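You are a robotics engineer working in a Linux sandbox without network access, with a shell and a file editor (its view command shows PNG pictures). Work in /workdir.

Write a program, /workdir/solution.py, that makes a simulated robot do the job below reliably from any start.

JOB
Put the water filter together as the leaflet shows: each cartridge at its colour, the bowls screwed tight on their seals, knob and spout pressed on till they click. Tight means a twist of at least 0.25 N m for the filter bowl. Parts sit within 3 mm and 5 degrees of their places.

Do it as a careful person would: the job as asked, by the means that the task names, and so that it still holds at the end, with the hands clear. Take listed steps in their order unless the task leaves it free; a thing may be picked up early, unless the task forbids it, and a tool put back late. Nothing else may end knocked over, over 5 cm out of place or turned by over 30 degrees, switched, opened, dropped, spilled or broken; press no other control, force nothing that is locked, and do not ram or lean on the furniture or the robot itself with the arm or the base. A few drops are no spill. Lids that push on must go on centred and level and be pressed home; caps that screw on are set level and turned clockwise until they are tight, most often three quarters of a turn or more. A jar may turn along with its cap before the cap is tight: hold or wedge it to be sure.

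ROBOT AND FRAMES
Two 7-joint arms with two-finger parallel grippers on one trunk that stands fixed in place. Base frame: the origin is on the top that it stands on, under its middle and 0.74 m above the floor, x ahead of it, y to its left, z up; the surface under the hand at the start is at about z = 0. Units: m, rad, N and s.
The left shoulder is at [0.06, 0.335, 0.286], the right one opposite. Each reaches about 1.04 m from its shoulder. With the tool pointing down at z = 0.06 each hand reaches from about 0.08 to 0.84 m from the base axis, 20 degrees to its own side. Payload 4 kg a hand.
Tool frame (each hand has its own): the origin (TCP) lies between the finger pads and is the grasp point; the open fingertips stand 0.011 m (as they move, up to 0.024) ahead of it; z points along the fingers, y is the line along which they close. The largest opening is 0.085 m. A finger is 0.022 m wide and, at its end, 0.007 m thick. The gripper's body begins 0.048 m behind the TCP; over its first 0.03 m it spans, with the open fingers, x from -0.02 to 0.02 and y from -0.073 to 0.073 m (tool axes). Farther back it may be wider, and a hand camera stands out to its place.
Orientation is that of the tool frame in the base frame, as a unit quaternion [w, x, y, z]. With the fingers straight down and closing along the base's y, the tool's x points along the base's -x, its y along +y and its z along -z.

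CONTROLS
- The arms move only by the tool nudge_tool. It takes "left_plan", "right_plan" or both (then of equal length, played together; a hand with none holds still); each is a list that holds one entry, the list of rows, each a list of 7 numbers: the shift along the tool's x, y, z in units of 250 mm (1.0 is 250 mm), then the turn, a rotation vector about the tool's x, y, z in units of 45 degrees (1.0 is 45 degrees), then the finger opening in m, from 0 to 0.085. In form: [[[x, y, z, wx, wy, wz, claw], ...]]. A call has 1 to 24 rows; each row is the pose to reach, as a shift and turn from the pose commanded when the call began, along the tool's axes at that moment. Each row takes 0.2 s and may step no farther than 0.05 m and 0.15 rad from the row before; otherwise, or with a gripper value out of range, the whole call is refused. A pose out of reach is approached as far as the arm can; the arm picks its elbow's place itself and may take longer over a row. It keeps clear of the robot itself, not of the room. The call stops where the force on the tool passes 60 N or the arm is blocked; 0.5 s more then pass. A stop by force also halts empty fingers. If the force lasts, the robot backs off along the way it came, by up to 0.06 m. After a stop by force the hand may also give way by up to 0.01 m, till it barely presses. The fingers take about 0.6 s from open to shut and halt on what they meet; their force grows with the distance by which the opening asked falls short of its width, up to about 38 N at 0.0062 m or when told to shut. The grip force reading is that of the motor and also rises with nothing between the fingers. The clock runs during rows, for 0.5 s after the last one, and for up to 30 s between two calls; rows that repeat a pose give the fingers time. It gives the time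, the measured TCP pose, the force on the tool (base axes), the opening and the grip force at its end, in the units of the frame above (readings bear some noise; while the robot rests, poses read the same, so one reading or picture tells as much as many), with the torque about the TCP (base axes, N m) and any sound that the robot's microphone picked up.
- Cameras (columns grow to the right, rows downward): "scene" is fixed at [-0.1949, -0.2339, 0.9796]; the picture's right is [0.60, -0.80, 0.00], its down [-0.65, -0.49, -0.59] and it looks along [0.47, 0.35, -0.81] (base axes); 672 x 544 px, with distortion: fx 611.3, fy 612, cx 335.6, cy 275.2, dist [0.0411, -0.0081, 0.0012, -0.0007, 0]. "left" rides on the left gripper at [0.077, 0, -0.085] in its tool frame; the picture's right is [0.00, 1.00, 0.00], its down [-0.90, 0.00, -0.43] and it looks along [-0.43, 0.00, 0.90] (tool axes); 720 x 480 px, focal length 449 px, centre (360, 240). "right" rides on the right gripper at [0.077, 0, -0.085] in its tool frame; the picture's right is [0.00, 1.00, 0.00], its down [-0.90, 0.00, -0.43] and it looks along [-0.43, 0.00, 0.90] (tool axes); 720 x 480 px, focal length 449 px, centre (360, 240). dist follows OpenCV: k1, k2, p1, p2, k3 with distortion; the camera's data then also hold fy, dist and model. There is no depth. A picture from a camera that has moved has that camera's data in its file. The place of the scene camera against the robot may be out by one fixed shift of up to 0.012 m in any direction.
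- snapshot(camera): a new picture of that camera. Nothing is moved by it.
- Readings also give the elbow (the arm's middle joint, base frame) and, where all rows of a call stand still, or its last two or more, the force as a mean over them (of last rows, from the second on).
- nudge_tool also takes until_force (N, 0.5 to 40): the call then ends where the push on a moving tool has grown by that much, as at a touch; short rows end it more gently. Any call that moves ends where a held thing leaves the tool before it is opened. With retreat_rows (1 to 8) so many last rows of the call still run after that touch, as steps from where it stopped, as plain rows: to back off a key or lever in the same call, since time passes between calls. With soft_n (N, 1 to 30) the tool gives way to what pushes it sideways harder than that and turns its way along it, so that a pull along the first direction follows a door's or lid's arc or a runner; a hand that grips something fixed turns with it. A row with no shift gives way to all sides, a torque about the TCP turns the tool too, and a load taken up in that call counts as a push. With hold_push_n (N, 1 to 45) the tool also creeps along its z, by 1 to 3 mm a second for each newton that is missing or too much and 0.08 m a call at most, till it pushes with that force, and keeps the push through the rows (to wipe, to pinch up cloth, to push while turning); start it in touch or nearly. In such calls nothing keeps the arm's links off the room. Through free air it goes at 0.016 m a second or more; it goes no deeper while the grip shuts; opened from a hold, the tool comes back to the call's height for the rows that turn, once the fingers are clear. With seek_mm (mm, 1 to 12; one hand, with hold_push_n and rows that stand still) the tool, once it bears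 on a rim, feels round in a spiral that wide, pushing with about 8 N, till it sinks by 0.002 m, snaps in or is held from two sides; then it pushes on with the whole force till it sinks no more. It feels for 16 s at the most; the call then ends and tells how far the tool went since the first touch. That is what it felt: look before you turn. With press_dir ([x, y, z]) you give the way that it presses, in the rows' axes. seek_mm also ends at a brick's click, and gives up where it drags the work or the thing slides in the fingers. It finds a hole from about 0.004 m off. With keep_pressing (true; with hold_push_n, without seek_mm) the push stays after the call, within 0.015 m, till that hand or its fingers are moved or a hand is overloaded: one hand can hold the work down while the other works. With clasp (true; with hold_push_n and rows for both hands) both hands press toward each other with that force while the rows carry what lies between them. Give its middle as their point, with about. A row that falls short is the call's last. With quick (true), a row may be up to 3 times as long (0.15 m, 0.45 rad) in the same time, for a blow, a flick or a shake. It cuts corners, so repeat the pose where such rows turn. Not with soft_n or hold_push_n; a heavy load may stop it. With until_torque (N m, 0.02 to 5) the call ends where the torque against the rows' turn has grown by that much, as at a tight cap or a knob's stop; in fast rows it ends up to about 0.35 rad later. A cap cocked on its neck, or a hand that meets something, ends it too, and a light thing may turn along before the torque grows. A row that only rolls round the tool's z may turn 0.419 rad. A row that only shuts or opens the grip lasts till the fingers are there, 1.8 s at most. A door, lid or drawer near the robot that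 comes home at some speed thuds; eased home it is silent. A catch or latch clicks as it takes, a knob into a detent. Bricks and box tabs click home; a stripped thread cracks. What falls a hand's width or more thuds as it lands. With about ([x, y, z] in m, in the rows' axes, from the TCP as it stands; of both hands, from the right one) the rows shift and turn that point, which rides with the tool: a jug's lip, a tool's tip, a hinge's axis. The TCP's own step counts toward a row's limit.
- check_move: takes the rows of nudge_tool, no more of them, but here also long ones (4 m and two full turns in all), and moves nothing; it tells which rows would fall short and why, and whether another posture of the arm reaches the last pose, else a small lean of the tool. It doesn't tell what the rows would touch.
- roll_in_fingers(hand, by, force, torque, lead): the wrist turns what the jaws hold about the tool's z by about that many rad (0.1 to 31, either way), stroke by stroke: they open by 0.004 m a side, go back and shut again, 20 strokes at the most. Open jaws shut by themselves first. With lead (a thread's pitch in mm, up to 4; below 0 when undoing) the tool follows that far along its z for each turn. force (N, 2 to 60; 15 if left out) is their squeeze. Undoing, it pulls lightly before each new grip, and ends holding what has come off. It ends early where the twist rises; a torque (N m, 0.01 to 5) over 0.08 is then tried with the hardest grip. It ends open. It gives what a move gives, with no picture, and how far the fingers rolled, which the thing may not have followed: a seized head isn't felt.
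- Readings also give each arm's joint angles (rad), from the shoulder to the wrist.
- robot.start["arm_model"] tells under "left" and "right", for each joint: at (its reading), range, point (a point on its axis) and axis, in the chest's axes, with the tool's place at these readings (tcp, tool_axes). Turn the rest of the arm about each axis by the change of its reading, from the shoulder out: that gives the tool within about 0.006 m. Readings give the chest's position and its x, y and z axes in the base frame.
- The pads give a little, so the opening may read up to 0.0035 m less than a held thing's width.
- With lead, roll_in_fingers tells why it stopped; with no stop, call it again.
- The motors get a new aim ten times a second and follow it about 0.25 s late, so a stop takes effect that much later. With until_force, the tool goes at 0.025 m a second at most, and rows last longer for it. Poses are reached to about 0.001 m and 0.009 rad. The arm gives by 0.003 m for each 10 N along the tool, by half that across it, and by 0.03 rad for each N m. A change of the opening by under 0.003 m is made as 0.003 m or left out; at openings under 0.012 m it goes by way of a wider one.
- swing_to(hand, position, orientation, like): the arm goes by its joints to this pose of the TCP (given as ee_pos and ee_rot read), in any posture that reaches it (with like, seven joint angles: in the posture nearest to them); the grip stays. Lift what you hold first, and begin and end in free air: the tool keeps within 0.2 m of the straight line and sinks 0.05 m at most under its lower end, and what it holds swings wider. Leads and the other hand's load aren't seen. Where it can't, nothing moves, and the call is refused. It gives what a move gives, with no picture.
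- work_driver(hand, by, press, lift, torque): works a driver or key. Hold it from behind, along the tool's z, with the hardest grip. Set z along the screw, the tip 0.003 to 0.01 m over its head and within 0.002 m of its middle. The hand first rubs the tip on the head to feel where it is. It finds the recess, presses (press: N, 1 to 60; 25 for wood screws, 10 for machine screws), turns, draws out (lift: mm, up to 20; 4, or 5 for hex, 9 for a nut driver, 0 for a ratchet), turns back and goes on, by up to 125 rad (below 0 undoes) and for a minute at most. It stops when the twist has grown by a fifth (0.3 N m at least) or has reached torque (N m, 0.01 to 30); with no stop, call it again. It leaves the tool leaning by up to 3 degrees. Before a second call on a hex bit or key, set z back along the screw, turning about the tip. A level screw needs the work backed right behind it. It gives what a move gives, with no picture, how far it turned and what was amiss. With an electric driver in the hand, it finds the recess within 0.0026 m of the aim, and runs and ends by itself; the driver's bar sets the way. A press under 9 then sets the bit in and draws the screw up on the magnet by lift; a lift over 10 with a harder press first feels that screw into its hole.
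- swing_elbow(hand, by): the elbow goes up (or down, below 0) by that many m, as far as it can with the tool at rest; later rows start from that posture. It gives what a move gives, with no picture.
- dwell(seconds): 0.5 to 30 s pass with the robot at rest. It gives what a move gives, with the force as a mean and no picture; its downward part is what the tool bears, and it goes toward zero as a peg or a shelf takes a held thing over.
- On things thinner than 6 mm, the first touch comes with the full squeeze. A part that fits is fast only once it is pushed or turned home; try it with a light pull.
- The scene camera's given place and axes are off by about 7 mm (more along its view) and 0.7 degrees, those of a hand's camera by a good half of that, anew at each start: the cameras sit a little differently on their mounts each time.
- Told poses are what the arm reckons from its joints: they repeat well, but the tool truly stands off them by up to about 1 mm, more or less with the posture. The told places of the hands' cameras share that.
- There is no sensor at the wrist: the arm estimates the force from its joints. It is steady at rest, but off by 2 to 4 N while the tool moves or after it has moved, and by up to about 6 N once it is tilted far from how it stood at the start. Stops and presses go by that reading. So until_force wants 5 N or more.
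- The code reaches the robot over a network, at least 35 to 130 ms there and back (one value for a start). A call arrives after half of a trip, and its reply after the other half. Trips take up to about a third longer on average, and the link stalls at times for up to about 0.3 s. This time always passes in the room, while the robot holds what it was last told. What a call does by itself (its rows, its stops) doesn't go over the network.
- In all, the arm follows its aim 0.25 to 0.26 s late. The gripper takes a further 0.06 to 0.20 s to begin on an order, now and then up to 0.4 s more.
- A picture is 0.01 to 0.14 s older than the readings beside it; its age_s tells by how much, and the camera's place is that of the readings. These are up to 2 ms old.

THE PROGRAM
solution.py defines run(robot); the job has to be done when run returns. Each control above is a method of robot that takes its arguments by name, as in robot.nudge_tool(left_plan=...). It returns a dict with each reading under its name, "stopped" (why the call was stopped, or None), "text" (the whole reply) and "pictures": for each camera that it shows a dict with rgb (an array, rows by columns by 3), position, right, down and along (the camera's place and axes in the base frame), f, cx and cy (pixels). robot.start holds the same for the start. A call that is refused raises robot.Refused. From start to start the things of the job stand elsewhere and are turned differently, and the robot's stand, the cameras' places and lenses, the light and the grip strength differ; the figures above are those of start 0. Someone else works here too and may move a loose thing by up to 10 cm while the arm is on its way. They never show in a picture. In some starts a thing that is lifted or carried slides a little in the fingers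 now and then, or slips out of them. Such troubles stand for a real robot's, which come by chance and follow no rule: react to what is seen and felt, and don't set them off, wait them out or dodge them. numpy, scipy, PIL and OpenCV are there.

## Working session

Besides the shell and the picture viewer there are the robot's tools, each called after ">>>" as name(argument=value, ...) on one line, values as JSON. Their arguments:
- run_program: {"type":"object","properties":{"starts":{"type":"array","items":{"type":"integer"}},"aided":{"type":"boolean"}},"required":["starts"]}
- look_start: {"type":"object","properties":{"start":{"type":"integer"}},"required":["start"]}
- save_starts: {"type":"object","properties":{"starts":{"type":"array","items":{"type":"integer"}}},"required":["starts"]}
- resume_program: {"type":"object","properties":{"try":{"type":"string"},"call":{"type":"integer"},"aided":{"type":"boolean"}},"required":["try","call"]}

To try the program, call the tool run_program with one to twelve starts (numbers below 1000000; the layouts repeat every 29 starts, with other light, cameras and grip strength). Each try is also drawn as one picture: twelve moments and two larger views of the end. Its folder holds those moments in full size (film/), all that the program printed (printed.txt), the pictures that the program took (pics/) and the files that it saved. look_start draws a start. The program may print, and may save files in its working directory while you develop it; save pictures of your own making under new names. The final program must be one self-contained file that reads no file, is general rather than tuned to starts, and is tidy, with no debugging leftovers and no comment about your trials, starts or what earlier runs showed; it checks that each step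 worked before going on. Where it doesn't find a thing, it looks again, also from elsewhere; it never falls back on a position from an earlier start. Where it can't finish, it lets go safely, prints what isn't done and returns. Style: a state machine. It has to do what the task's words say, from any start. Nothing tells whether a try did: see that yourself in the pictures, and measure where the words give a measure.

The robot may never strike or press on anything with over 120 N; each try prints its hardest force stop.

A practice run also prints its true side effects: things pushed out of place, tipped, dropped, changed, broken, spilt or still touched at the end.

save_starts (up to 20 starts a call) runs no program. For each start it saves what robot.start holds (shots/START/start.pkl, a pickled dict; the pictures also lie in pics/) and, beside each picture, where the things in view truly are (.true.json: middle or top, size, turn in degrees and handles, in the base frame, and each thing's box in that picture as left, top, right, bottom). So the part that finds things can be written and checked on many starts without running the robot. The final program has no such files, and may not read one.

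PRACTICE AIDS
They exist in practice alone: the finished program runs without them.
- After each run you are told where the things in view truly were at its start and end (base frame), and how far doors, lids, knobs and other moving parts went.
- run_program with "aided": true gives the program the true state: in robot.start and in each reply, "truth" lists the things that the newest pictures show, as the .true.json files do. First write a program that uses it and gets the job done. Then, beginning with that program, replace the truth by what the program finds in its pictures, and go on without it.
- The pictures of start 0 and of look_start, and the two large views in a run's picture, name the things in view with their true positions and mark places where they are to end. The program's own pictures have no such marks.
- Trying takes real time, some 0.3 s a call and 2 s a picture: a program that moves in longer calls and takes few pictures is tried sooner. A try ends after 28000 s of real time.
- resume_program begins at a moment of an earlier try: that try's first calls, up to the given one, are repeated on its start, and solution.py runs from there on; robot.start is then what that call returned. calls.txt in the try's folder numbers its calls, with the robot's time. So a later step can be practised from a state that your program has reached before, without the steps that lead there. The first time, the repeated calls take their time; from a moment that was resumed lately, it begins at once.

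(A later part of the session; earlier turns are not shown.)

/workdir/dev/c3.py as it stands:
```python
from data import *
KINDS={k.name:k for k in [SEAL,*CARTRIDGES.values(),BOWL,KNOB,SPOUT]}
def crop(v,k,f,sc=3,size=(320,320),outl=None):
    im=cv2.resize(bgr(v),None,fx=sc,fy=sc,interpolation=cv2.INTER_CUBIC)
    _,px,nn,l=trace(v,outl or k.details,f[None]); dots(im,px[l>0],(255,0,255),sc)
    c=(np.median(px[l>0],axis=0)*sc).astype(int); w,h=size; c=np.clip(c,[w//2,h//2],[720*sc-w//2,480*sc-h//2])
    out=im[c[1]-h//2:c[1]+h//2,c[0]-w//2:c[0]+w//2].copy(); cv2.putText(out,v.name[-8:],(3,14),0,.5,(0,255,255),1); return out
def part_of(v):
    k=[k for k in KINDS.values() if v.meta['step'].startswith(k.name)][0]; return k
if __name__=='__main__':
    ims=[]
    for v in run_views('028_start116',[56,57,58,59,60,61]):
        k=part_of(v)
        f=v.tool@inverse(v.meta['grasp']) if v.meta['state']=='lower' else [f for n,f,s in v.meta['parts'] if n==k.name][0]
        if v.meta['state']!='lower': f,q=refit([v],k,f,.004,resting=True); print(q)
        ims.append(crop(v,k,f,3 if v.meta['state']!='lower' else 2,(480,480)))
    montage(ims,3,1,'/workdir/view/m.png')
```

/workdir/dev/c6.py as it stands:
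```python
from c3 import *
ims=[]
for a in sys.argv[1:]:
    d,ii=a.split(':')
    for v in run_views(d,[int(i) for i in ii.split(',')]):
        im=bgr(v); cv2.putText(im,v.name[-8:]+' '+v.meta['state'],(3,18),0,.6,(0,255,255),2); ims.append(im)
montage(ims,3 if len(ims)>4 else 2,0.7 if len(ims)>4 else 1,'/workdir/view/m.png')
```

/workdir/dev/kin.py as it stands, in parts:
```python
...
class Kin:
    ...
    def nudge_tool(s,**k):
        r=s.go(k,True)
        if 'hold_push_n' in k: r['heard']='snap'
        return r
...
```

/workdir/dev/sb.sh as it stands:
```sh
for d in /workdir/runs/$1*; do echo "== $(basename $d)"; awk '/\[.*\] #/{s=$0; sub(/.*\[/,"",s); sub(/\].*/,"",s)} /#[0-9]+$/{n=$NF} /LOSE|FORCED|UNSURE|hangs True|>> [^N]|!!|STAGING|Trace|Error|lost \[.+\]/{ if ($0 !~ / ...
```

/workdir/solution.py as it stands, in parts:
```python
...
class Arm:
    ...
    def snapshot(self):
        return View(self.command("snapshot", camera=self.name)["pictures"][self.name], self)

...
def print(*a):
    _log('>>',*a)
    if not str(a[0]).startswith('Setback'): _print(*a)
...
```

>>> run_program(starts=[238,239,240,241,242,243,248,277,249,252,256,261], aided=true)

```text
start 238: the program ran to its end; ended at 1174 s after 551 calls; force stops 0; side effects: none; picture: runs/040_start238/film.png
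truly, at the start (base frame, m): rubber seal middle [0.19, 0.288, 0.023], turned -85.0 degrees; white cartridge middle [0.322, 0.459, 0.052], turned 26.0 degrees; rubber seal middle [0.197, 0.208, 0.023], turned -85.0 degrees; green cartridge middle [0.392, 0.544, 0.052], turned -153.0 degrees; rubber seal middle [0.205, 0.128, 0.023], turned -85.0 degrees; black cartridge middle [0.241, 0.379, 0.052], turned 33.0 degrees; filter bowl middle [0.07, -0.171, 0.028], turned 171.0 degrees; filter bowl middle [0.437, -0.146, 0.028], turned 107.0 degrees; filter bowl middle [0.498, -0.262, 0.028], turned -174.0 degrees; leaflet middle [0.568, 0.175, 0.133], turned -78.0 degrees; parts board middle [0.2, 0.176, 0.016], turned -85.0 degrees
truly, at the end (base frame, m): rubber seal middle [0.344, 0.052, 0.037], turned -107.0 degrees; white cartridge middle [0.345, 0.228, 0.086], turned -14.0 degrees; rubber seal middle [0.345, 0.228, 0.037], turned -74.0 degrees; green cartridge middle [0.345, 0.14, 0.086], turned 144.0 degrees; rubber seal middle [0.345, 0.14, 0.037], turned -67.0 degrees; black cartridge middle [0.345, 0.052, 0.086], turned 67.0 degrees; filter bowl middle [0.345, 0.14, 0.093], turned -180.0 degrees; filter bowl middle [0.345, 0.228, 0.093], turned -23.0 degrees; filter bowl middle [0.345, 0.052, 0.093], turned -117.0 degrees; spout middle [0.335, -0.035, 0.111], turned -90.0 degrees; tap knob middle [0.318, -0.035, 0.055], turned 40.0 degrees
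The water filter is put together.
setbacks 0

start 239: the program ran to its end; ended at 629 s after 327 calls; force stops 0; side effects: wf seal2 on the floor; picture: runs/040_start239/film.png
truly, at the start (base frame, m): rubber seal middle [0.199, 0.261, 0.023], turned -73.0 degrees; white cartridge middle [0.376, 0.329, 0.052], turned -126.0 degrees; rubber seal middle [0.223, 0.185, 0.023], turned -73.0 degrees; green cartridge middle [0.306, 0.456, 0.052], turned -162.0 degrees; rubber seal middle [0.246, 0.108, 0.023], turned -73.0 degrees; black cartridge middle [0.107, 0.252, 0.052], turned -118.0 degrees; filter bowl middle [0.221, -0.154, 0.028], turned 71.0 degrees; filter bowl middle [0.526, -0.27, 0.028], turned 55.0 degrees; filter bowl middle [0.39, -0.273, 0.028], turned -12.0 degrees; spout middle [0.277, 0.009, 0.086], turned 17.0 degrees; tap knob middle [0.181, -0.068, 0.013], turned -82.0 degrees; leaflet middle [0.629, 0.124, 0.133], turned -79.0 degrees; parts board middle [0.232, 0.154, 0.016], turned -73.0 degrees
truly, at the end (base frame, m): rubber seal middle [0.2, 0.262, 0.023], turned -73.0 degrees; white cartridge middle [0.376, 0.329, 0.052], turned -126.0 degrees; rubber seal middle [0.395, 0.228, 0.037], turned -133.0 degrees; green cartridge middle [0.306, 0.456, 0.052], turned -162.0 degrees; black cartridge middle [0.107, 0.252, 0.052], turned -118.0 degrees; filter bowl middle [0.221, -0.154, 0.028], turned 71.0 degrees; filter bowl middle [0.526, -0.27, 0.028], turned 55.0 degrees; filter bowl middle [0.39, -0.273, 0.028], turned -12.0 degrees; spout middle [0.277, 0.009, 0.086], turned 17.0 degrees; tap knob middle [0.181, -0.068, 0.013], turned -82.0 degrees
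Not done: seal at the green neck, seal at the black neck, white cartridge at the white neck, green cartridge at the green neck, black cartridge at the black neck, bowl at the white neck, bowl at the green neck, bowl at the black neck, knob, spout, finding the seal.
setbacks 1

start 240: the program ran to its end; ended at 1163 s after 554 calls; force stops 0; side effects: none; picture: runs/040_start240/film.png
truly, at the start (base frame, m): rubber seal middle [0.214, 0.263, 0.023], turned -85.0 degrees; white cartridge middle [0.383, 0.316, 0.052], turned -134.0 degrees; rubber seal middle [0.221, 0.184, 0.023], turned -85.0 degrees; green cartridge middle [0.409, 0.404, 0.052], turned 55.0 degrees; rubber seal middle [0.228, 0.104, 0.023], turned -85.0 degrees; black cartridge middle [0.31, 0.386, 0.052], turned 16.0 degrees; filter bowl middle [0.266, -0.226, 0.028], turned -54.0 degrees; filter bowl middle [0.467, -0.219, 0.028], turned -97.0 degrees; filter bowl middle [0.364, -0.365, 0.028], turned -116.0 degrees; spout middle [0.238, 0.0, 0.086], turned 5.0 degrees; tap knob middle [0.287, -0.044, 0.013], turned -3.0 degrees; leaflet middle [0.598, 0.139, 0.133], turned -78.0 degrees; parts board middle [0.224, 0.152, 0.016], turned -85.0 degrees
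truly, at the end (base frame, m): rubber seal middle [0.395, 0.052, 0.037], turned -106.0 degrees; white cartridge middle [0.395, 0.227, 0.086], turned -148.0 degrees; rubber seal middle [0.395, 0.228, 0.037], turned -77.0 degrees; green cartridge middle [0.395, 0.14, 0.086], turned 11.0 degrees; rubber seal middle [0.396, 0.141, 0.037], turned -79.0 degrees; black cartridge middle [0.395, 0.053, 0.086], turned -44.0 degrees; filter bowl middle [0.395, 0.14, 0.093], turned 117.0 degrees; filter bowl middle [0.395, 0.228, 0.093], turned -130.0 degrees; filter bowl middle [0.395, 0.052, 0.093], turned 150.0 degrees; spout middle [0.385, -0.035, 0.111], turned -90.0 degrees; tap knob middle [0.368, -0.035, 0.055], turned -73.0 degrees
The water filter is put together.
setbacks 1

start 241: the program ran to its end; ended at 1071 s after 514 calls; force stops 0; side effects: none; picture: runs/040_start241/film.png
truly, at the start (base frame, m): rubber seal middle [0.255, 0.276, 0.023], turned -90.0 degrees; white cartridge middle [0.611, 0.362, 0.052], turned -112.0 degrees; rubber seal middle [0.255, 0.196, 0.023], turned -90.0 degrees; green cartridge middle [0.461, 0.436, 0.052], turned -164.0 degrees; rubber seal middle [0.256, 0.116, 0.023], turned -90.0 degrees; black cartridge middle [0.279, 0.388, 0.052], turned 0.0 degrees; filter bowl middle [0.15, -0.103, 0.028], turned 130.0 degrees; filter bowl middle [0.399, -0.17, 0.028], turned -57.0 degrees; filter bowl middle [0.394, -0.346, 0.028], turned -2.0 degrees; spout middle [0.256, 0.012, 0.086], turned 0.0 degrees; tap knob middle [0.251, -0.146, 0.013], turned -50.0 degrees; leaflet middle [0.647, 0.103, 0.133], turned -86.0 degrees; parts board middle [0.256, 0.164, 0.016], turned -90.0 degrees
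truly, at the end (base frame, m): rubber seal middle [0.394, 0.052, 0.037], turned -108.0 degrees; green cartridge middle [0.395, 0.14, 0.086], turned 154.0 degrees; rubber seal middle [0.394, 0.14, 0.037], turned -90.0 degrees; black cartridge middle [0.395, 0.052, 0.086], turned 94.0 degrees; filter bowl middle [0.395, 0.14, 0.093], turned 84.0 degrees; filter bowl middle [0.395, 0.052, 0.093], turned -169.0 degrees; spout middle [0.385, -0.034, 0.111], turned -91.0 degrees; tap knob middle [0.368, -0.035, 0.055], turned -36.0 degrees
The water filter is put together.
setbacks 0

start 242: the program ran to its end; ended at 1128 s after 531 calls; force stops 0; side effects: none; picture: runs/040_start242/film.png
truly, at the start (base frame, m): rubber seal middle [0.23, 0.405, 0.023], turned -102.0 degrees; white cartridge middle [0.465, 0.551, 0.052], turned -169.0 degrees; rubber seal middle [0.214, 0.327, 0.023], turned -102.0 degrees; green cartridge middle [0.262, 0.571, 0.052], turned 123.0 degrees; black cartridge middle [0.354, 0.477, 0.052], turned -3.0 degrees; filter bowl middle [0.284, -0.051, 0.028], turned -167.0 degrees; filter bowl middle [0.417, 0.009, 0.028], turned 139.0 degrees; filter bowl middle [0.283, -0.21, 0.028], turned 158.0 degrees; spout middle [0.177, 0.146, 0.086], turned -12.0 degrees; tap knob middle [0.126, 0.06, 0.013], turned -144.0 degrees; leaflet middle [0.592, 0.136, 0.133], turned -90.0 degrees
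truly, at the end (base frame, m): rubber seal middle [0.345, 0.153, 0.037], turned -121.0 degrees; white cartridge middle [0.345, 0.328, 0.086], turned 156.0 degrees; rubber seal middle [0.345, 0.328, 0.037], turned -45.0 degrees; green cartridge middle [0.345, 0.24, 0.086], turned 56.0 degrees; rubber seal middle [0.345, 0.239, 0.037], turned -106.0 degrees; black cartridge middle [0.345, 0.153, 0.086], turned -62.0 degrees; filter bowl middle [0.345, 0.24, 0.093], turned 151.0 degrees; filter bowl middle [0.345, 0.328, 0.093], turned -4.0 degrees; filter bowl middle [0.345, 0.152, 0.093], turned -152.0 degrees; spout middle [0.335, 0.065, 0.111], turned -89.0 degrees; tap knob middle [0.318, 0.065, 0.055], turned 163.0 degrees
The water filter is put together.
setbacks 0

start 243: the program ran to its end; ended at 1167 s after 563 calls; force stops 0; side effects: none; picture: runs/040_start243/film.png
truly, at the start (base frame, m): rubber seal middle [0.209, 0.298, 0.023], turned -90.0 degrees; white cartridge middle [0.325, 0.389, 0.052], turned 162.0 degrees; rubber seal middle [0.209, 0.218, 0.023], turned -90.0 degrees; green cartridge middle [0.397, 0.516, 0.052], turned 84.0 degrees; rubber seal middle [0.209, 0.138, 0.023], turned -90.0 degrees; black cartridge middle [0.211, 0.443, 0.052], turned 120.0 degrees; filter bowl middle [0.242, -0.136, 0.028], turned 130.0 degrees; filter bowl middle [0.458, -0.264, 0.028], turned 42.0 degrees; filter bowl middle [0.281, -0.275, 0.028], turned 117.0 degrees; spout middle [0.209, 0.034, 0.086], turned 0.0 degrees; tap knob middle [0.258, -0.045, 0.013], turned -63.0 degrees; leaflet middle [0.572, 0.075, 0.133], turned -95.0 degrees
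truly, at the end (base frame, m): rubber seal middle [0.344, 0.051, 0.037], turned -97.0 degrees; white cartridge middle [0.345, 0.229, 0.086], turned 133.0 degrees; rubber seal middle [0.344, 0.228, 0.037], turned -90.0 degrees; green cartridge middle [0.345, 0.141, 0.086], turned 25.0 degrees; rubber seal middle [0.345, 0.14, 0.037], turned -93.0 degrees; black cartridge middle [0.344, 0.052, 0.086], turned 134.0 degrees; filter bowl middle [0.345, 0.228, 0.093], turned -42.0 degrees; filter bowl middle [0.345, 0.14, 0.093], turned -169.0 degrees; filter bowl middle [0.345, 0.052, 0.093], turned 111.0 degrees; spout middle [0.335, -0.035, 0.111], turned -90.0 degrees; tap knob middle [0.318, -0.035, 0.055], turned -51.0 degrees
The water filter is put together.
setbacks 1

start 248: the program ran to its end; ended at 995 s after 506 calls; force stops 0; side effects: none; picture: runs/040_start248/film.png
truly, at the start (base frame, m): rubber seal middle [0.404, -0.135, 0.023], turned 1.0 degrees; white cartridge middle [0.325, 0.113, 0.052], turned -33.0 degrees; rubber seal middle [0.484, -0.133, 0.023], turned 1.0 degrees; green cartridge middle [0.253, 0.112, 0.052], turned -177.0 degrees; rubber seal middle [0.564, -0.131, 0.023], turned 1.0 degrees; black cartridge middle [0.264, -0.131, 0.052], turned 59.0 degrees; filter bowl middle [0.668, -0.269, 0.028], turned -2.0 degrees; filter bowl middle [0.781, 0.087, 0.028], turned 165.0 degrees; filter bowl middle [0.982, 0.057, 0.028], turned -58.0 degrees; spout middle [0.668, -0.129, 0.086], turned 91.0 degrees; tap knob middle [0.744, -0.142, 0.013], turned 157.0 degrees; leaflet middle [0.523, 0.31, 0.133], turned 3.0 degrees; parts board middle [0.516, -0.132, 0.016], turned 1.0 degrees
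truly, at the end (base frame, m): rubber seal middle [0.421, 0.044, 0.037], turned -2.0 degrees; white cartridge middle [0.422, 0.045, 0.086], turned -31.0 degrees; rubber seal middle [0.51, 0.044, 0.037], turned -2.0 degrees; green cartridge middle [0.51, 0.046, 0.086], turned -90.0 degrees; rubber seal middle [0.598, 0.045, 0.037], turned -2.0 degrees; black cartridge middle [0.598, 0.046, 0.086], turned 98.0 degrees; filter bowl middle [0.51, 0.045, 0.093], turned 26.0 degrees; filter bowl middle [0.598, 0.045, 0.093], turned 82.0 degrees; filter bowl middle [0.422, 0.045, 0.093], turned -123.0 degrees; spout middle [0.683, 0.035, 0.111], turned -3.0 degrees; tap knob middle [0.685, 0.018, 0.055], turned 166.0 degrees; leaflet middle [0.523, 0.31, 0.133], turned 3.0 degrees
The water filter is put together.
setbacks 0

start 277: the program ran to its end; ended at 1103 s after 569 calls; force stops 0; side effects: none; picture: runs/040_start277/film.png
truly, at the start (base frame, m): rubber seal middle [0.404, -0.135, 0.023], turned 1.0 degrees; white cartridge middle [0.325, 0.113, 0.052], turned -33.0 degrees; rubber seal middle [0.484, -0.133, 0.023], turned 1.0 degrees; green cartridge middle [0.253, 0.111, 0.052], turned -177.0 degrees; rubber seal middle [0.564, -0.132, 0.023], turned 1.0 degrees; black cartridge middle [0.263, -0.131, 0.052], turned 59.0 degrees; filter bowl middle [0.668, -0.269, 0.028], turned -2.0 degrees; filter bowl middle [0.781, 0.087, 0.028], turned 165.0 degrees; filter bowl middle [0.982, 0.056, 0.028], turned -58.0 degrees; spout middle [0.668, -0.13, 0.086], turned 91.0 degrees; tap knob middle [0.744, -0.143, 0.013], turned 157.0 degrees; leaflet middle [0.523, 0.31, 0.133], turned 3.0 degrees; parts board middle [0.516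, -0.133, 0.016], turned 1.0 degrees
truly, at the end (base frame, m): rubber seal middle [0.422, 0.045, 0.037], turned -1.0 degrees; white cartridge middle [0.421, 0.045, 0.086], turned -35.0 degrees; rubber seal middle [0.511, 0.044, 0.037], turned 0.0 degrees; green cartridge middle [0.51, 0.044, 0.086], turned -79.0 degrees; rubber seal middle [0.598, 0.043, 0.037], turned 0.0 degrees; black cartridge middle [0.598, 0.044, 0.086], turned 103.0 degrees; filter bowl middle [0.51, 0.045, 0.093], turned 26.0 degrees; filter bowl middle [0.598, 0.045, 0.093], turned 44.0 degrees; filter bowl middle [0.422, 0.045, 0.093], turned -120.0 degrees; spout middle [0.684, 0.035, 0.111], turned -2.0 degrees; tap knob middle [0.685, 0.018, 0.055], turned 166.0 degrees; leaflet middle [0.523, 0.31, 0.133], turned 3.0 degrees
The water filter is put together.
setbacks 2

start 249: the program ran to its end; ended at 1239 s after 573 calls; force stops 0; side effects: none; picture: runs/040_start249/film.png
truly, at the start (base frame, m): rubber seal middle [0.231, 0.233, 0.023], turned -89.0 degrees; white cartridge middle [0.284, 0.334, 0.052], turned 51.0 degrees; rubber seal middle [0.233, 0.153, 0.023], turned -89.0 degrees; green cartridge middle [0.423, 0.355, 0.052], turned 46.0 degrees; rubber seal middle [0.234, 0.073, 0.023], turned -89.0 degrees; black cartridge middle [0.13, 0.208, 0.052], turned -69.0 degrees; filter bowl middle [0.217, -0.292, 0.028], turned 117.0 degrees; filter bowl middle [0.51, -0.301, 0.028], turned 22.0 degrees; filter bowl middle [0.366, -0.388, 0.028], turned -6.0 degrees; spout middle [0.236, -0.031, 0.086], turned 1.0 degrees; tap knob middle [0.18, -0.083, 0.013], turned 156.0 degrees; leaflet middle [0.538, 0.022, 0.133], turned -98.0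 degrees; parts board middle [0.233, 0.121, 0.016], turned -89.0 degrees
truly, at the end (base frame, m): rubber seal middle [0.344, 0.002, 0.037], turned -104.0 degrees; white cartridge middle [0.345, 0.178, 0.086], turned 114.0 degrees; rubber seal middle [0.346, 0.178, 0.037], turned -120.0 degrees; green cartridge middle [0.345, 0.091, 0.086], turned 1.0 degrees; rubber seal middle [0.346, 0.089, 0.037], turned -136.0 degrees; black cartridge middle [0.345, 0.003, 0.086], turned -100.0 degrees; filter bowl middle [0.345, 0.178, 0.093], turned -178.0 degrees; filter bowl middle [0.345, 0.09, 0.093], turned 147.0 degrees; filter bowl middle [0.345, 0.002, 0.093], turned -170.0 degrees; spout middle [0.335, -0.085, 0.111], turned -89.0 degrees; tap knob middle [0.318, -0.085, 0.055], turned 176.0 degrees
The water filter is put together.
setbacks 1

start 252: the program ran to its end; ended at 968 s after 497 calls; force stops 0; side effects: none; picture: runs/040_start252/film.png
truly, at the start (base frame, m): rubber seal middle [0.724, 0.08, 0.023], turned -177.0 degrees; white cartridge middle [0.821, -0.006, 0.052], turned 60.0 degrees; rubber seal middle [0.645, 0.076, 0.023], turned -177.0 degrees; green cartridge middle [0.881, 0.079, 0.052], turned -16.0 degrees; rubber seal middle [0.565, 0.072, 0.023], turned -177.0 degrees; black cartridge middle [0.808, 0.104, 0.052], turned -119.0 degrees; filter bowl middle [0.214, 0.129, 0.028], turned 74.0 degrees; filter bowl middle [0.296, -0.111, 0.028], turned 14.0 degrees; filter bowl middle [0.147, -0.154, 0.028], turned 15.0 degrees; spout middle [0.46, 0.066, 0.086], turned -87.0 degrees; tap knob middle [0.476, 0.18, 0.013], turned -60.0 degrees; leaflet middle [0.484, -0.302, 0.133], turned 179.0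 degrees; parts board middle [0.613, 0.074, 0.016], turned -177.0 degrees
truly, at the end (base frame, m): rubber seal middle [0.502, -0.045, 0.037], turned 148.0 degrees; white cartridge middle [0.678, -0.046, 0.086], turned 20.0 degrees; rubber seal middle [0.677, -0.045, 0.037], turned 62.0 degrees; green cartridge middle [0.59, -0.045, 0.086], turned -32.0 degrees; rubber seal middle [0.59, -0.045, 0.037], turned 140.0 degrees; black cartridge middle [0.503, -0.045, 0.086], turned 151.0 degrees; filter bowl middle [0.59, -0.045, 0.093], turned 74.0 degrees; filter bowl middle [0.678, -0.045, 0.093], turned -3.0 degrees; filter bowl middle [0.502, -0.045, 0.093], turned 116.0 degrees; spout middle [0.414, -0.035, 0.111], turned -178.0 degrees; tap knob middle [0.415, -0.018, 0.055], turned -80.0 degrees; leaflet middle [0.484, -0.302, 0.133], turned 179.0 degrees
The water filter is put together.
setbacks 0

start 256: the program ran to its end; ended at 1034 s after 498 calls; force stops 0; side effects: none; picture: runs/040_start256/film.png
truly, at the start (base frame, m): rubber seal middle [0.212, 0.103, 0.023], turned -82.0 degrees; white cartridge middle [0.476, 0.131, 0.052], turned 118.0 degrees; rubber seal middle [0.224, 0.024, 0.023], turned -82.0 degrees; rubber seal middle [0.236, -0.056, 0.023], turned -82.0 degrees; black cartridge middle [0.404, 0.174, 0.052], turned -156.0 degrees; filter bowl middle [0.226, -0.336, 0.028], turned -142.0 degrees; filter bowl middle [0.443, -0.384, 0.029], turned 94.0 degrees; filter bowl middle [0.419, -0.522, 0.028], turned 38.0 degrees; spout middle [0.251, -0.159, 0.086], turned 8.0 degrees; tap knob middle [0.333, -0.232, 0.013], turned 95.0 degrees; leaflet middle [0.623, -0.099, 0.133], turned -93.0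 degrees; parts board middle [0.228, -0.008, 0.016], turned -82.0 degrees
truly, at the end (base frame, m): rubber seal middle [0.394, 0.028, 0.037], turned -93.0 degrees; white cartridge middle [0.396, 0.028, 0.086], turned 99.0 degrees; rubber seal middle [0.395, -0.06, 0.037], turned -87.0 degrees; green cartridge middle [0.395, -0.06, 0.086], turned -176.0 degrees; rubber seal middle [0.394, -0.148, 0.037], turned -90.0 degrees; black cartridge middle [0.395, -0.148, 0.086], turned 175.0 degrees; filter bowl middle [0.395, -0.06, 0.093], turned -33.0 degrees; filter bowl middle [0.395, -0.148, 0.093], turned 51.0 degrees; filter bowl middle [0.395, 0.028, 0.093], turned 40.0 degrees; spout middle [0.385, -0.235, 0.111], turned -91.0 degrees; tap knob middle [0.368, -0.235, 0.055], turned 114.0 degrees
The water filter is put together.
setbacks 0

start 261: the program ran to its end; ended at 1192 s after 550 calls; force stops 0; side effects: none; picture: runs/040_start261/film.png
truly, at the start (base frame, m): rubber seal middle [0.244, 0.319, 0.023], turned -87.0 degrees; white cartridge middle [0.453, 0.507, 0.052], turned -85.0 degrees; rubber seal middle [0.248, 0.239, 0.023], turned -87.0 degrees; green cartridge middle [0.326, 0.573, 0.052], turned 80.0 degrees; rubber seal middle [0.252, 0.16, 0.023], turned -87.0 degrees; black cartridge middle [0.177, 0.42, 0.052], turned -42.0 degrees; filter bowl middle [0.193, -0.097, 0.028], turned -83.0 degrees; filter bowl middle [0.413, -0.061, 0.028], turned 94.0 degrees; filter bowl middle [0.447, -0.258, 0.028], turned 146.0 degrees; spout middle [0.257, 0.055, 0.086], turned 3.0 degrees; tap knob middle [0.12, 0.05, 0.013], turned 103.0 degrees; leaflet middle [0.627, 0.27, 0.133], turned -97.0 degrees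; parts board middle [0.249, 0.208, 0.016], turned -87.0 degrees
truly, at the end (base frame, m): rubber seal middle [0.395, 0.328, 0.037], turned -64.0 degrees; white cartridge middle [0.396, 0.328, 0.086], turned -110.0 degrees; rubber seal middle [0.394, 0.24, 0.037], turned -78.0 degrees; green cartridge middle [0.396, 0.24, 0.086], turned 16.0 degrees; rubber seal middle [0.394, 0.152, 0.037], turned -93.0 degrees; black cartridge middle [0.394, 0.152, 0.086], turned -26.0 degrees; filter bowl middle [0.395, 0.24, 0.093], turned 161.0 degrees; filter bowl middle [0.395, 0.328, 0.093], turned -17.0 degrees; filter bowl middle [0.395, 0.152, 0.093], turned -149.0 degrees; spout middle [0.385, 0.066, 0.111], turned -91.0 degrees; tap knob middle [0.368, 0.065, 0.055], turned 69.0 degrees
The water filter is put together.
setbacks 0
```

```bash
cd /workdir; sh dev/sb.sh 040; sed -n 1,90p runs/040_start239/log.txt | grep -v "swing" | cut -c1-160
```

```text
== 040_start238
  53.2    lost ['seal', 'seal', 'green cartridge', 'bowl', 'spout']  { #3}
== 040_start239
 385.8    LOSE seal err [-0.8, -87.5, 13.7] tilt 6/0  {seal at the green neck #30}
 385.8 >> Setback in check: the seal at the green neck does not sit right.  {seal at the green neck #30}
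 617.6    lost ['seal']  {seal at the green neck #32}
== 040_start240
  48.1    lost ['seal']  { #3}
 562.5 >> Setback in pick: the bowl is not where it was.  {bowl at the white neck #58}
 567.1    LOSE bowl err [-79.2, 30.0, -0.5] tilt 90/91 yawerr 15  {bowl at the white neck #59}
 575.0    measure 2 0.75 UNSURE  {bowl at the white neck #60}
== 040_start241
  51.5    lost ['bowl']  { #3}
== 040_start242
== 040_start243
  52.3    lost ['white cartridge', 'green cartridge']  { #2}
 714.5    measure 2 0.82 UNSURE  {bowl at the green neck #59}
 718.5    measure 3 0.81 UNSURE  {bowl at the green neck #59}
 889.1 >> Setback in pick: the fingers closed to 0.046 m, which is not the bowl.  {bowl at the black neck #67}
 893.7    LOSE bowl err [106.9, -24.8, -0.5] tilt 90/91 yawerr -127  {bowl at the black neck #68}
1046.0    measure 2 0.80 UNSURE  {knob #73}
== 040_start248
  46.2    lost ['seal', 'seal', 'seal', 'bowl', 'spout']  { #3}
 381.4    left hold [12.0, 0.0, 71.0] tilt 85 STAGING [850.0, 165.0, -1.0] cpu 0.5  {bowl at the black neck #58}
 716.5    measure 2 0.76 UNSURE  {bowl at the white neck #68}
 860.3    measure 2 0.87 UNSURE  {knob #73}
== 040_start249
 775.8 >> Setback in pick: the bowl is not where it was.  {bowl at the green neck #61}
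 780.6    LOSE bowl err [35.5, -48.4, -0.5] tilt 90/91 yawerr -10  {bowl at the green neck #62}
== 040_start252
  56.8    lost ['green cartridge', 'bowl', 'bowl']  { #3}
== 040_start256
 296.5    LOSE green cartridge err [-5.8, 0.6, 6.8] tilt 1/0  {black cartridge at the black neck #39}
== 040_start261
== 040_start277
  50.6    lost ['bowl']  { #3}
 360.1 >> Setback in pick: the part slipped out of the left hand.  {green cartridge at the green neck #48}
 360.1    LOSE green cartridge err [0.5, 1.2, -0.1] tilt 1/0  {green cartridge at the green neck #48}
 434.6    left hold [-12.0, 0.0, 71.0] tilt -85 STAGING [877.0, 212.0, 28.0] cpu 0.4  {bowl at the black neck #63}
 495.0 >> Setback in pick: the part slipped out of the right hand.  {bowl at the black neck #67}
 495.0    LOSE bowl err [-0.9, -0.4, -1.2] tilt 90/91 yawerr 0  {bowl at the black neck #67}
 832.6    measure 2 0.77 UNSURE  {bowl at the white neck #78}
 838.3    measure 3 0.78 UNSURE  {bowl at the white neck #78}
 843.5    measure 4 0.79 UNSURE  {bowl at the white neck #78}
/workdir/runs/040_start239
   0.0 survey  #0
  22.9 take_stock  #3
  53.9    left head [394.9, 141.4, 0.0] -89.44 lens [-2.1, 0.3, 3.9] [-4.1, -6.2, -17.2]
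  53.9    right head [394.1, 140.4, 0.0] -90.11 lens [0.4, -6.5, 5.5] [-8.6, 4.2, 1.6]
  53.9    lost []
  53.9 search  #7
  53.9    lost []
  53.9 look_closer  #7
 110.7    left head [394.9, 141.4, 0.0] -89.44 lens [-2.1, 0.3, 3.9] [-4.1, -6.2, -17.2]
 110.7    right head [394.0, 140.3, 0.5] -89.88 lens [-0.5, -3.5, 6.1] [-0.3, 7.4, -1.2]
 110.7 look_closer  #11
 153.3    left head [395.7, 141.1, -1.2] -89.96 lens [-3.2, 1.0, 4.9] [-0.4, -4.6, -7.7]
 153.3    right head [394.0, 140.3, 0.5] -89.88 lens [-0.5, -3.5, 6.1] [-0.3, 7.4, -1.2]
 153.3 examine [seal at the white neck] #15
 158.3    measure 2 0.95 
 158.3    err [-0.1, 0.8, -1.0] tilt 1/0
 158.3 loosen  #17
 173.9    offset [-1.5, -1.4, -0.0] err [-1.5, -0.6, -0.5] tilt 0/0
 179.6    feel short 0.8 z 37.9
 188.0 examine [seal at the white neck] #18
 212.4    measure 2 0.96 
 212.4    err [0.5, 0.6, -0.5] tilt 20/21
 212.4 plan  #20
 212.4    right hold [29.0, 0.0, 24.0] tilt 7 on head cpu 0.4
 212.4 pick  #20
 232.5    offset [-1.5, -0.6, 0.0] err [-1.0, 0.1, -0.5] tilt 20/21
 239.4    feel short 1.9 z 51.3
 242.9    width 0.0076 42.6
 242.9 bring  #21
 245.3 lower  #21
 245.3    hand ['r'] expected err [-1.8, 1.7, -0.6] tilt 6/6 fitted err [-3.3, -0.0, -2.8] tilt 4/6
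 250.8    feel short 8.4 z 74.9
 253.0 check  #22
 272.2    sits share 0.74 moved 0.2 4.3 home err [0.6, 1.1, -1.2] tilt 0/0
 272.2    refit 1 share 0.74 moved 0.2 err [0.8, 1.1, -1.1] tilt 4/0
 272.2 examine [seal at the green neck] #23
 277.8    measure 2 0.93 
 277.8    err [0.8, 0.7, -1.4] tilt 0/0
 277.8 loosen  #25
 298.3    offset [-1.5, -1.4, -0.0] err [-0.8, -0.7, -0.5] tilt 0/0
 304.4    feel short 1.0 z 37.8
 312.7 examine [seal at the green neck] #26
 333.9    measure 2 0.97 
 333.9    err [0.0, 1.3, 0.3] tilt 17/18
 333.9 plan  #28
```

View /workdir/runs/040_start239/film.png

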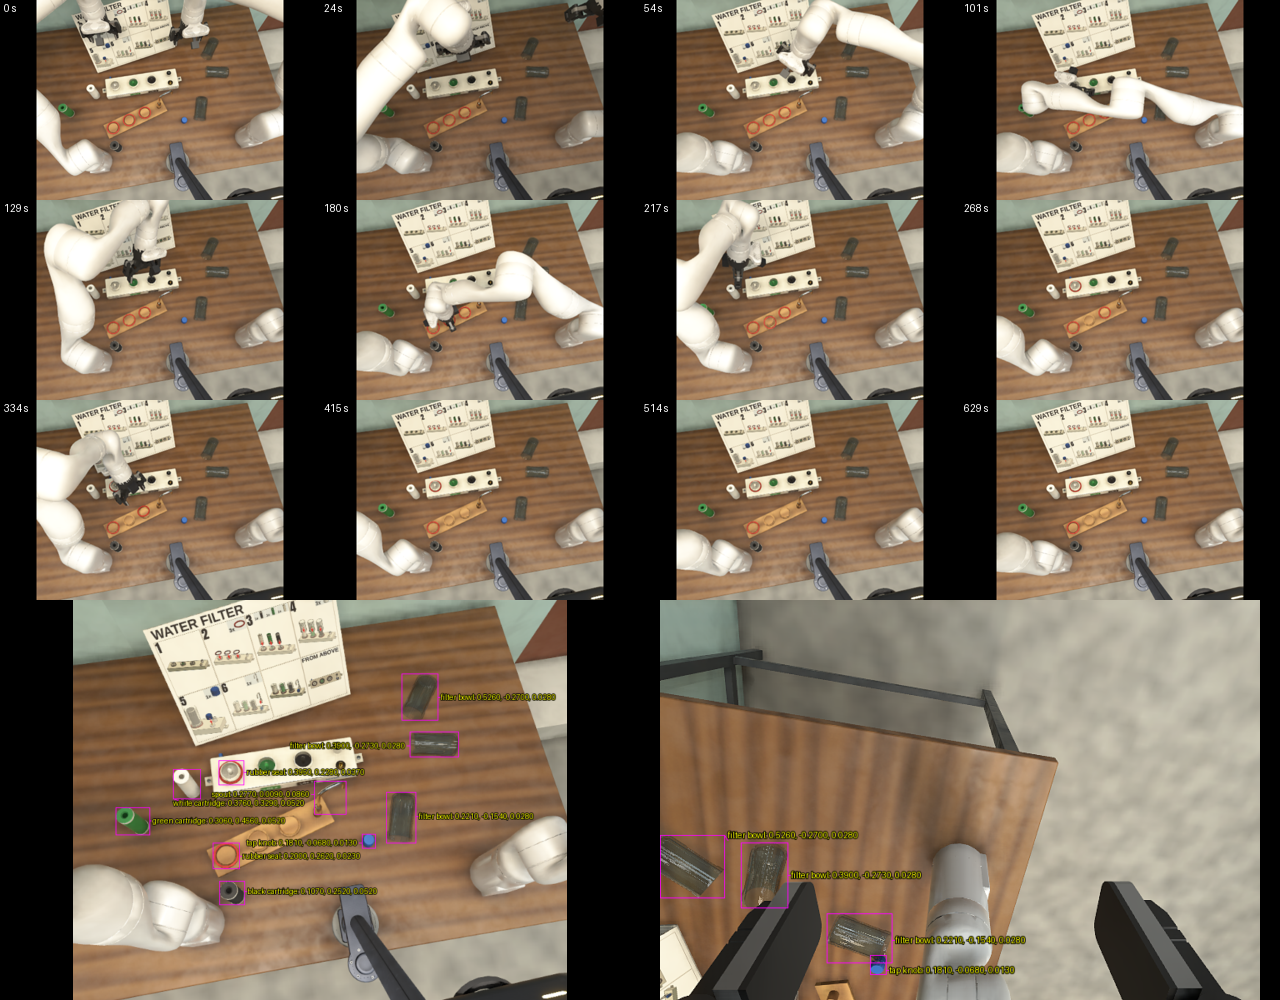

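```bash
cd /workdir; awk '/333.9 plan/{f=1} f' runs/040_start239/log.txt | head -40 | cut -c1-160; cd dev; python c6.py 040_start239:28,29,30,31,20,21
```

```text
 333.9 plan  #28
 333.9    right hold [29.0, 0.0, 24.0] tilt 7 on head cpu 0.5
 333.9 pick  #28
 338.8    swing 
 342.1    swing 
 345.2    swing 
 348.1    swing 
 351.0    swing 
 351.0    offset [-1.5, -1.3, -0.0] err [-1.5, 0.0, 0.3] tilt 17/18
 356.9    feel short 1.8 z 50.7
 359.8    width 0.0072 43.1
 359.8 bring  #29
 361.4 lower  #29
 361.4    hand ['r'] expected err [0.6, 0.3, 0.6] tilt 6/4 fitted err [0.1, -0.6, -0.9] tilt 4/4
 366.5    feel short 11.2 z 74.9
 368.9 check  #30
 372.1    swing 
 374.9    swing 
 377.6    swing 
 382.6    sits share 0.00 moved 0.0 0.0 home err [0.7, -86.9, -1.2] tilt 0/0
 382.6    refit 1 share 0.00 moved 0.0 err [0.7, -86.9, -1.2] tilt 0/0
 385.8    sits share 0.00 moved 0.0 0.0 home err [0.7, -86.9, -1.2] tilt 0/0
 385.8    refit 1 share 0.00 moved 0.0 err [0.7, -86.9, -1.2] tilt 0/0
 385.8    LOSE seal err [-0.8, -87.5, 13.7] tilt 6/0
 385.8 >> Setback in check: the seal at the green neck does not sit right.
 385.8 recover  #32
 388.2 search  #32
 426.2    swing 
 429.4    swing 
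 433.0    swing 
 436.1    swing 
 438.9    swing 
 453.9    swing 
 457.0    swing 
 463.7    swing 
 466.9    swing 
 470.2    swing 
 493.8    swing 
 496.5    swing 
 499.3    swing 
```

View /workdir/view/m.png

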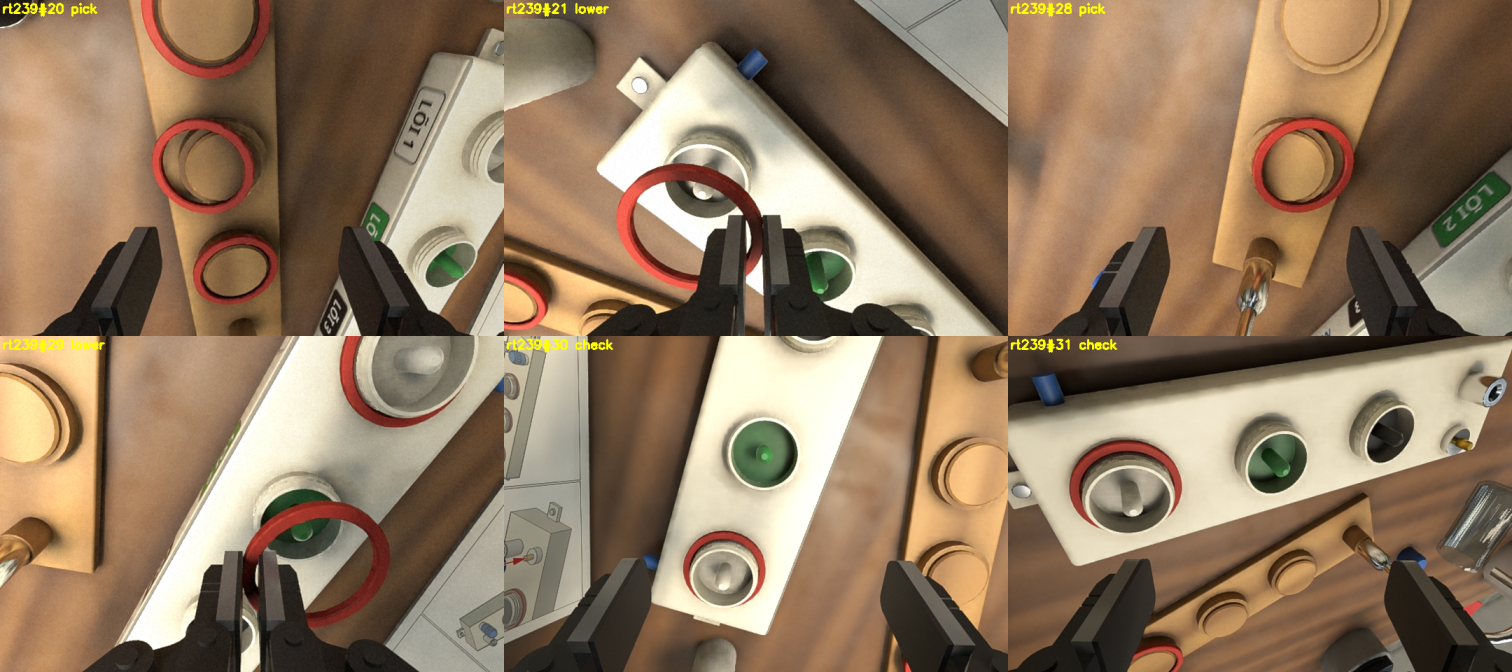

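```bash
cd /workdir; awk '{ if ($0 ~ / 3[5-7][0-9]\.[0-9]/) print }' runs/040_start239/calls.txt | cut -c1-260 | head -30; head -3 runs/040_start239/calls.txt | cut -c1-200
```

```text
169 351.0 s swing_to
170 351.2 s snapshot
171 352.6 s nudge_tool
172 353.4 s nudge_tool
173 356.9 s nudge_tool
174 358.3 s nudge_tool
175 359.8 s nudge_tool
176 359.9 s check_move
177 361.4 s nudge_tool
178 361.6 s snapshot
179 362.5 s nudge_tool
180 363.4 s nudge_tool
181 364.2 s nudge_tool
182 366.5 s nudge_tool
183 367.7 s nudge_tool
184 368.9 s nudge_tool
185 372.1 s swing_to
186 374.9 s swing_to
187 377.6 s swing_to
188 377.8 s check_move
1 0.2 s check_move
2 3.2 s nudge_tool
3 6.3 s nudge_tool
```

```bash
cd /workdir; cat > dev/x_rel.py <<'EOF'

def run(robot):
    import pickle
    r=robot.start
    print({k:r[k] for k in r if k.startswith('right_') and 'joint' not in k})
    def snap(t):
        p=robot.snapshot(camera='right'); s=robot.snapshot(camera='scene')
        print(t,p['right_ee_pos'],p['right_grip_width'],p['right_contact_force'],[(q['centre'],q['tilt']) for q in p['truth']+s['truth'] if 'seal' in q['name']])
    snap('touch')
    r=robot.nudge_tool(right_plan=[[[0,0,0,0,0,0,0.022]]]); print(r['text'][:400]); snap('open')
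    for i in range(4):
        r=robot.nudge_tool(right_plan=[[[0,0,-0.06,0,0,0,0.022]]]); print(r.get('heard')); snap('back')
EOF
cp dev/x_rel.py solution.py
```

```text
(no output)
```

>>> resume_program(try="040_start239", call=182, aided=true)

```text
start 239: the program crashed; ended at 367 s after 2 calls; force stops 0; side effects: wf seal2 is still touched; picture: runs/041_start239/film.png
truly, at the start (base frame, m): rubber seal middle [0.199, 0.261, 0.023], turned -73.0 degrees; white cartridge middle [0.376, 0.329, 0.052], turned -126.0 degrees; rubber seal middle [0.223, 0.185, 0.023], turned -73.0 degrees; green cartridge middle [0.306, 0.456, 0.052], turned -162.0 degrees; rubber seal middle [0.246, 0.108, 0.023], turned -73.0 degrees; black cartridge middle [0.107, 0.252, 0.052], turned -118.0 degrees; filter bowl middle [0.221, -0.154, 0.028], turned 71.0 degrees; filter bowl middle [0.526, -0.27, 0.028], turned 55.0 degrees; filter bowl middle [0.39, -0.273, 0.028], turned -12.0 degrees; spout middle [0.277, 0.009, 0.086], turned 17.0 degrees; tap knob middle [0.181, -0.068, 0.013], turned -82.0 degrees; leaflet middle [0.629, 0.124, 0.133], turned -79.0 degrees; parts board middle [0.232, 0.154, 0.016], turned -73.0 degrees
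truly, at the end (base frame, m): rubber seal middle [0.2, 0.262, 0.023], turned -73.0 degrees; white cartridge middle [0.376, 0.329, 0.052], turned -126.0 degrees; rubber seal middle [0.395, 0.228, 0.037], turned -133.0 degrees; green cartridge middle [0.306, 0.456, 0.052], turned -162.0 degrees; rubber seal middle [0.395, 0.141, 0.051], turned -73.0 degrees; black cartridge middle [0.107, 0.252, 0.052], turned -118.0 degrees; filter bowl middle [0.221, -0.154, 0.028], turned 71.0 degrees; filter bowl middle [0.39, -0.273, 0.028], turned -12.0 degrees; spout middle [0.277, 0.009, 0.086], turned 17.0 degrees; tap knob middle [0.181, -0.068, 0.013], turned -82.0 degrees; parts board middle [0.232, 0.155, 0.016], turned -73.0 degrees; leaflet middle [0.629, 0.124, 0.133], turned -79.0 degrees
{'right_ee_pos': [0.3727, 0.1283, 0.0746], 'right_ee_rot': [-0.013, 0.503, 0.864, -0.003], 'right_contact_force': [1.4, -0.7, 0.9], 'right_torque': [0.1, 0.42, 0.23], 'right_grip_width': 0.0072, 'right_finger_force': 43.4, 'right_elbow': [0.2402, -0.081, 0.574]}
Traceback (most recent call last):
  File "solution.py", line 9, in run
    snap('touch')
    ~~~~^^^^^^^^^
  File "solution.py", line 8, in snap
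    print(t,p['right_ee_pos'],p['right_grip_width'],p['right_contact_force'],[(q['centre'],q['tilt']) for q in p['truth']+s['truth'] if 'seal' in q['name']])
            ~^^^^^^^^^^^^^^^^
KeyError: 'right_ee_pos'
```

```bash
cd /workdir; sed -i "s/p\['right_ee_pos'\],p\['right_grip_width'\],p\['right_contact_force'\],//" dev/x_rel.py; sed -i "s/print(r.get('heard'))/print(r.get('heard'),r['right_ee_pos'])/" dev/x_rel.py; cp dev/x_rel.py solution.py
```

```text
(no output)
```

>>> resume_program(try="040_start239", call=182, aided=true)

```text
start 239: the program ran to its end; ended at 373 s after 17 calls; force stops 0; side effects: none; picture: runs/042_start239/film.png
truly, at the start (base frame, m): rubber seal middle [0.199, 0.261, 0.023], turned -73.0 degrees; white cartridge middle [0.376, 0.329, 0.052], turned -126.0 degrees; rubber seal middle [0.223, 0.185, 0.023], turned -73.0 degrees; green cartridge middle [0.306, 0.456, 0.052], turned -162.0 degrees; rubber seal middle [0.246, 0.108, 0.023], turned -73.0 degrees; black cartridge middle [0.107, 0.252, 0.052], turned -118.0 degrees; filter bowl middle [0.221, -0.154, 0.028], turned 71.0 degrees; filter bowl middle [0.526, -0.27, 0.028], turned 55.0 degrees; filter bowl middle [0.39, -0.273, 0.028], turned -12.0 degrees; spout middle [0.277, 0.009, 0.086], turned 17.0 degrees; tap knob middle [0.181, -0.068, 0.013], turned -82.0 degrees; leaflet middle [0.629, 0.124, 0.133], turned -79.0 degrees; parts board middle [0.232, 0.154, 0.016], turned -73.0 degrees
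truly, at the end (base frame, m): rubber seal middle [0.2, 0.262, 0.023], turned -73.0 degrees; white cartridge middle [0.376, 0.329, 0.052], turned -126.0 degrees; rubber seal middle [0.395, 0.228, 0.037], turned -133.0 degrees; green cartridge middle [0.306, 0.456, 0.052], turned -162.0 degrees; rubber seal middle [0.403, 0.145, 0.112], turned -73.0 degrees; black cartridge middle [0.107, 0.252, 0.052], turned -118.0 degrees; filter bowl middle [0.221, -0.154, 0.028], turned 71.0 degrees; filter bowl middle [0.39, -0.273, 0.028], turned -12.0 degrees; spout middle [0.277, 0.009, 0.086], turned 17.0 degrees; tap knob middle [0.181, -0.068, 0.013], turned -82.0 degrees; parts board middle [0.232, 0.155, 0.016], turned -73.0 degrees; leaflet middle [0.629, 0.124, 0.133], turned -79.0 degrees
{'right_ee_pos': [0.3727, 0.1283, 0.0746], 'right_ee_rot': [-0.013, 0.503, 0.864, -0.003], 'right_contact_force': [1.4, -0.7, 0.9], 'right_torque': [0.1, 0.42, 0.23], 'right_grip_width': 0.0072, 'right_finger_force': 43.4, 'right_elbow': [0.2402, -0.081, 0.574]}
touch [([0.2, 0.262, 0.023], 0), ([0.395, 0.228, 0.037], 0), ([0.395, 0.141, 0.051], 6), ([0.2, 0.262, 0.023], 0), ([0.395, 0.228, 0.037], 0), ([0.395, 0.141, 0.051], 6)]
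clock: 367.9
left_ee_pos: [0.1135, 0.6456, 0.4797]
left_ee_rot: [-0.001, 0.765, 0.644, -0.001]
left_contact_force: [-0.5, 0.1, 0.2]
left_mean force: [-0.47, 0.05, 0.25]
left_torque: [0.15, 0.11, 0.0]
left_grip_width: 0.0852
left_finger_force: 0.1
left_joint angles: [-1.204, 0.035, 0.215, 1.271, -0.007, 1.838, 0.016]
left_elbow: [0.0611, 0.3469, 0.7058]
right_ee_pos: [0.3724, 0.1281, 0.075]
right_e
open [([0.2, 0.262, 0.023], 0), ([0.395, 0.228, 0.037], 0), ([0.4, 0.144, 0.052], 6), ([0.2, 0.262, 0.023], 0), ([0.395, 0.228, 0.037], 0), ([0.4, 0.144, 0.052], 6)]
None [0.3728, 0.1283, 0.0897]
back [([0.2, 0.262, 0.023], 0), ([0.395, 0.228, 0.037], 0), ([0.402, 0.145, 0.067], 4), ([0.2, 0.262, 0.023], 0), ([0.395, 0.228, 0.037], 0), ([0.402, 0.145, 0.067], 4)]
None [0.3734, 0.1278, 0.1044]
back [([0.2, 0.262, 0.023], 0), ([0.395, 0.228, 0.037], 0), ([0.402, 0.144, 0.081], 4), ([0.2, 0.262, 0.023], 0), ([0.395, 0.228, 0.037], 0), ([0.402, 0.144, 0.082], 4)]
None [0.3736, 0.1276, 0.1193]
back [([0.2, 0.262, 0.023], 0), ([0.395, 0.228, 0.037], 0), ([0.402, 0.144, 0.097], 4), ([0.2, 0.262, 0.023], 0), ([0.395, 0.228, 0.037], 0), ([0.402, 0.144, 0.097], 4)]
None [0.3744, 0.1276, 0.1346]
back [([0.2, 0.262, 0.023], 0), ([0.395, 0.228, 0.037], 0), ([0.403, 0.144, 0.112], 4), ([0.2, 0.262, 0.023], 0), ([0.395, 0.228, 0.037], 0), ([0.403, 0.145, 0.112], 4)]
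```

```bash
cd /workdir; ls runs/042_start239/pics; python - <<'EOF'
import cv2,glob,numpy as np
F=sorted(glob.glob('runs/042_start239/pics/*right.png'))
ims=[cv2.imread(f)[180:480,220:620] for f in F]
print(F)
ims=[cv2.resize(i,None,fx=1.25,fy=1.25) for i in ims[-6:]]
cv2.imwrite('view/m.png',np.vstack([np.hstack(ims[:3]),np.hstack(ims[3:6])]))
EOF
```

```text
217_right.json
217_right.png
218_scene.json
218_scene.png
220_right.json
220_right.png
221_scene.json
221_scene.png
223_right.json
223_right.png
224_scene.json
224_scene.png
226_right.json
226_right.png
227_scene.json
227_scene.png
229_right.json
229_right.png
230_scene.json
230_scene.png
232_right.json
232_right.png
233_scene.json
233_scene.png
['runs/042_start239/pics/217_right.png', 'runs/042_start239/pics/220_right.png', 'runs/042_start239/pics/223_right.png', 'runs/042_start239/pics/226_right.png', 'runs/042_start239/pics/229_right.png', 'runs/042_start239/pics/232_right.png']
```

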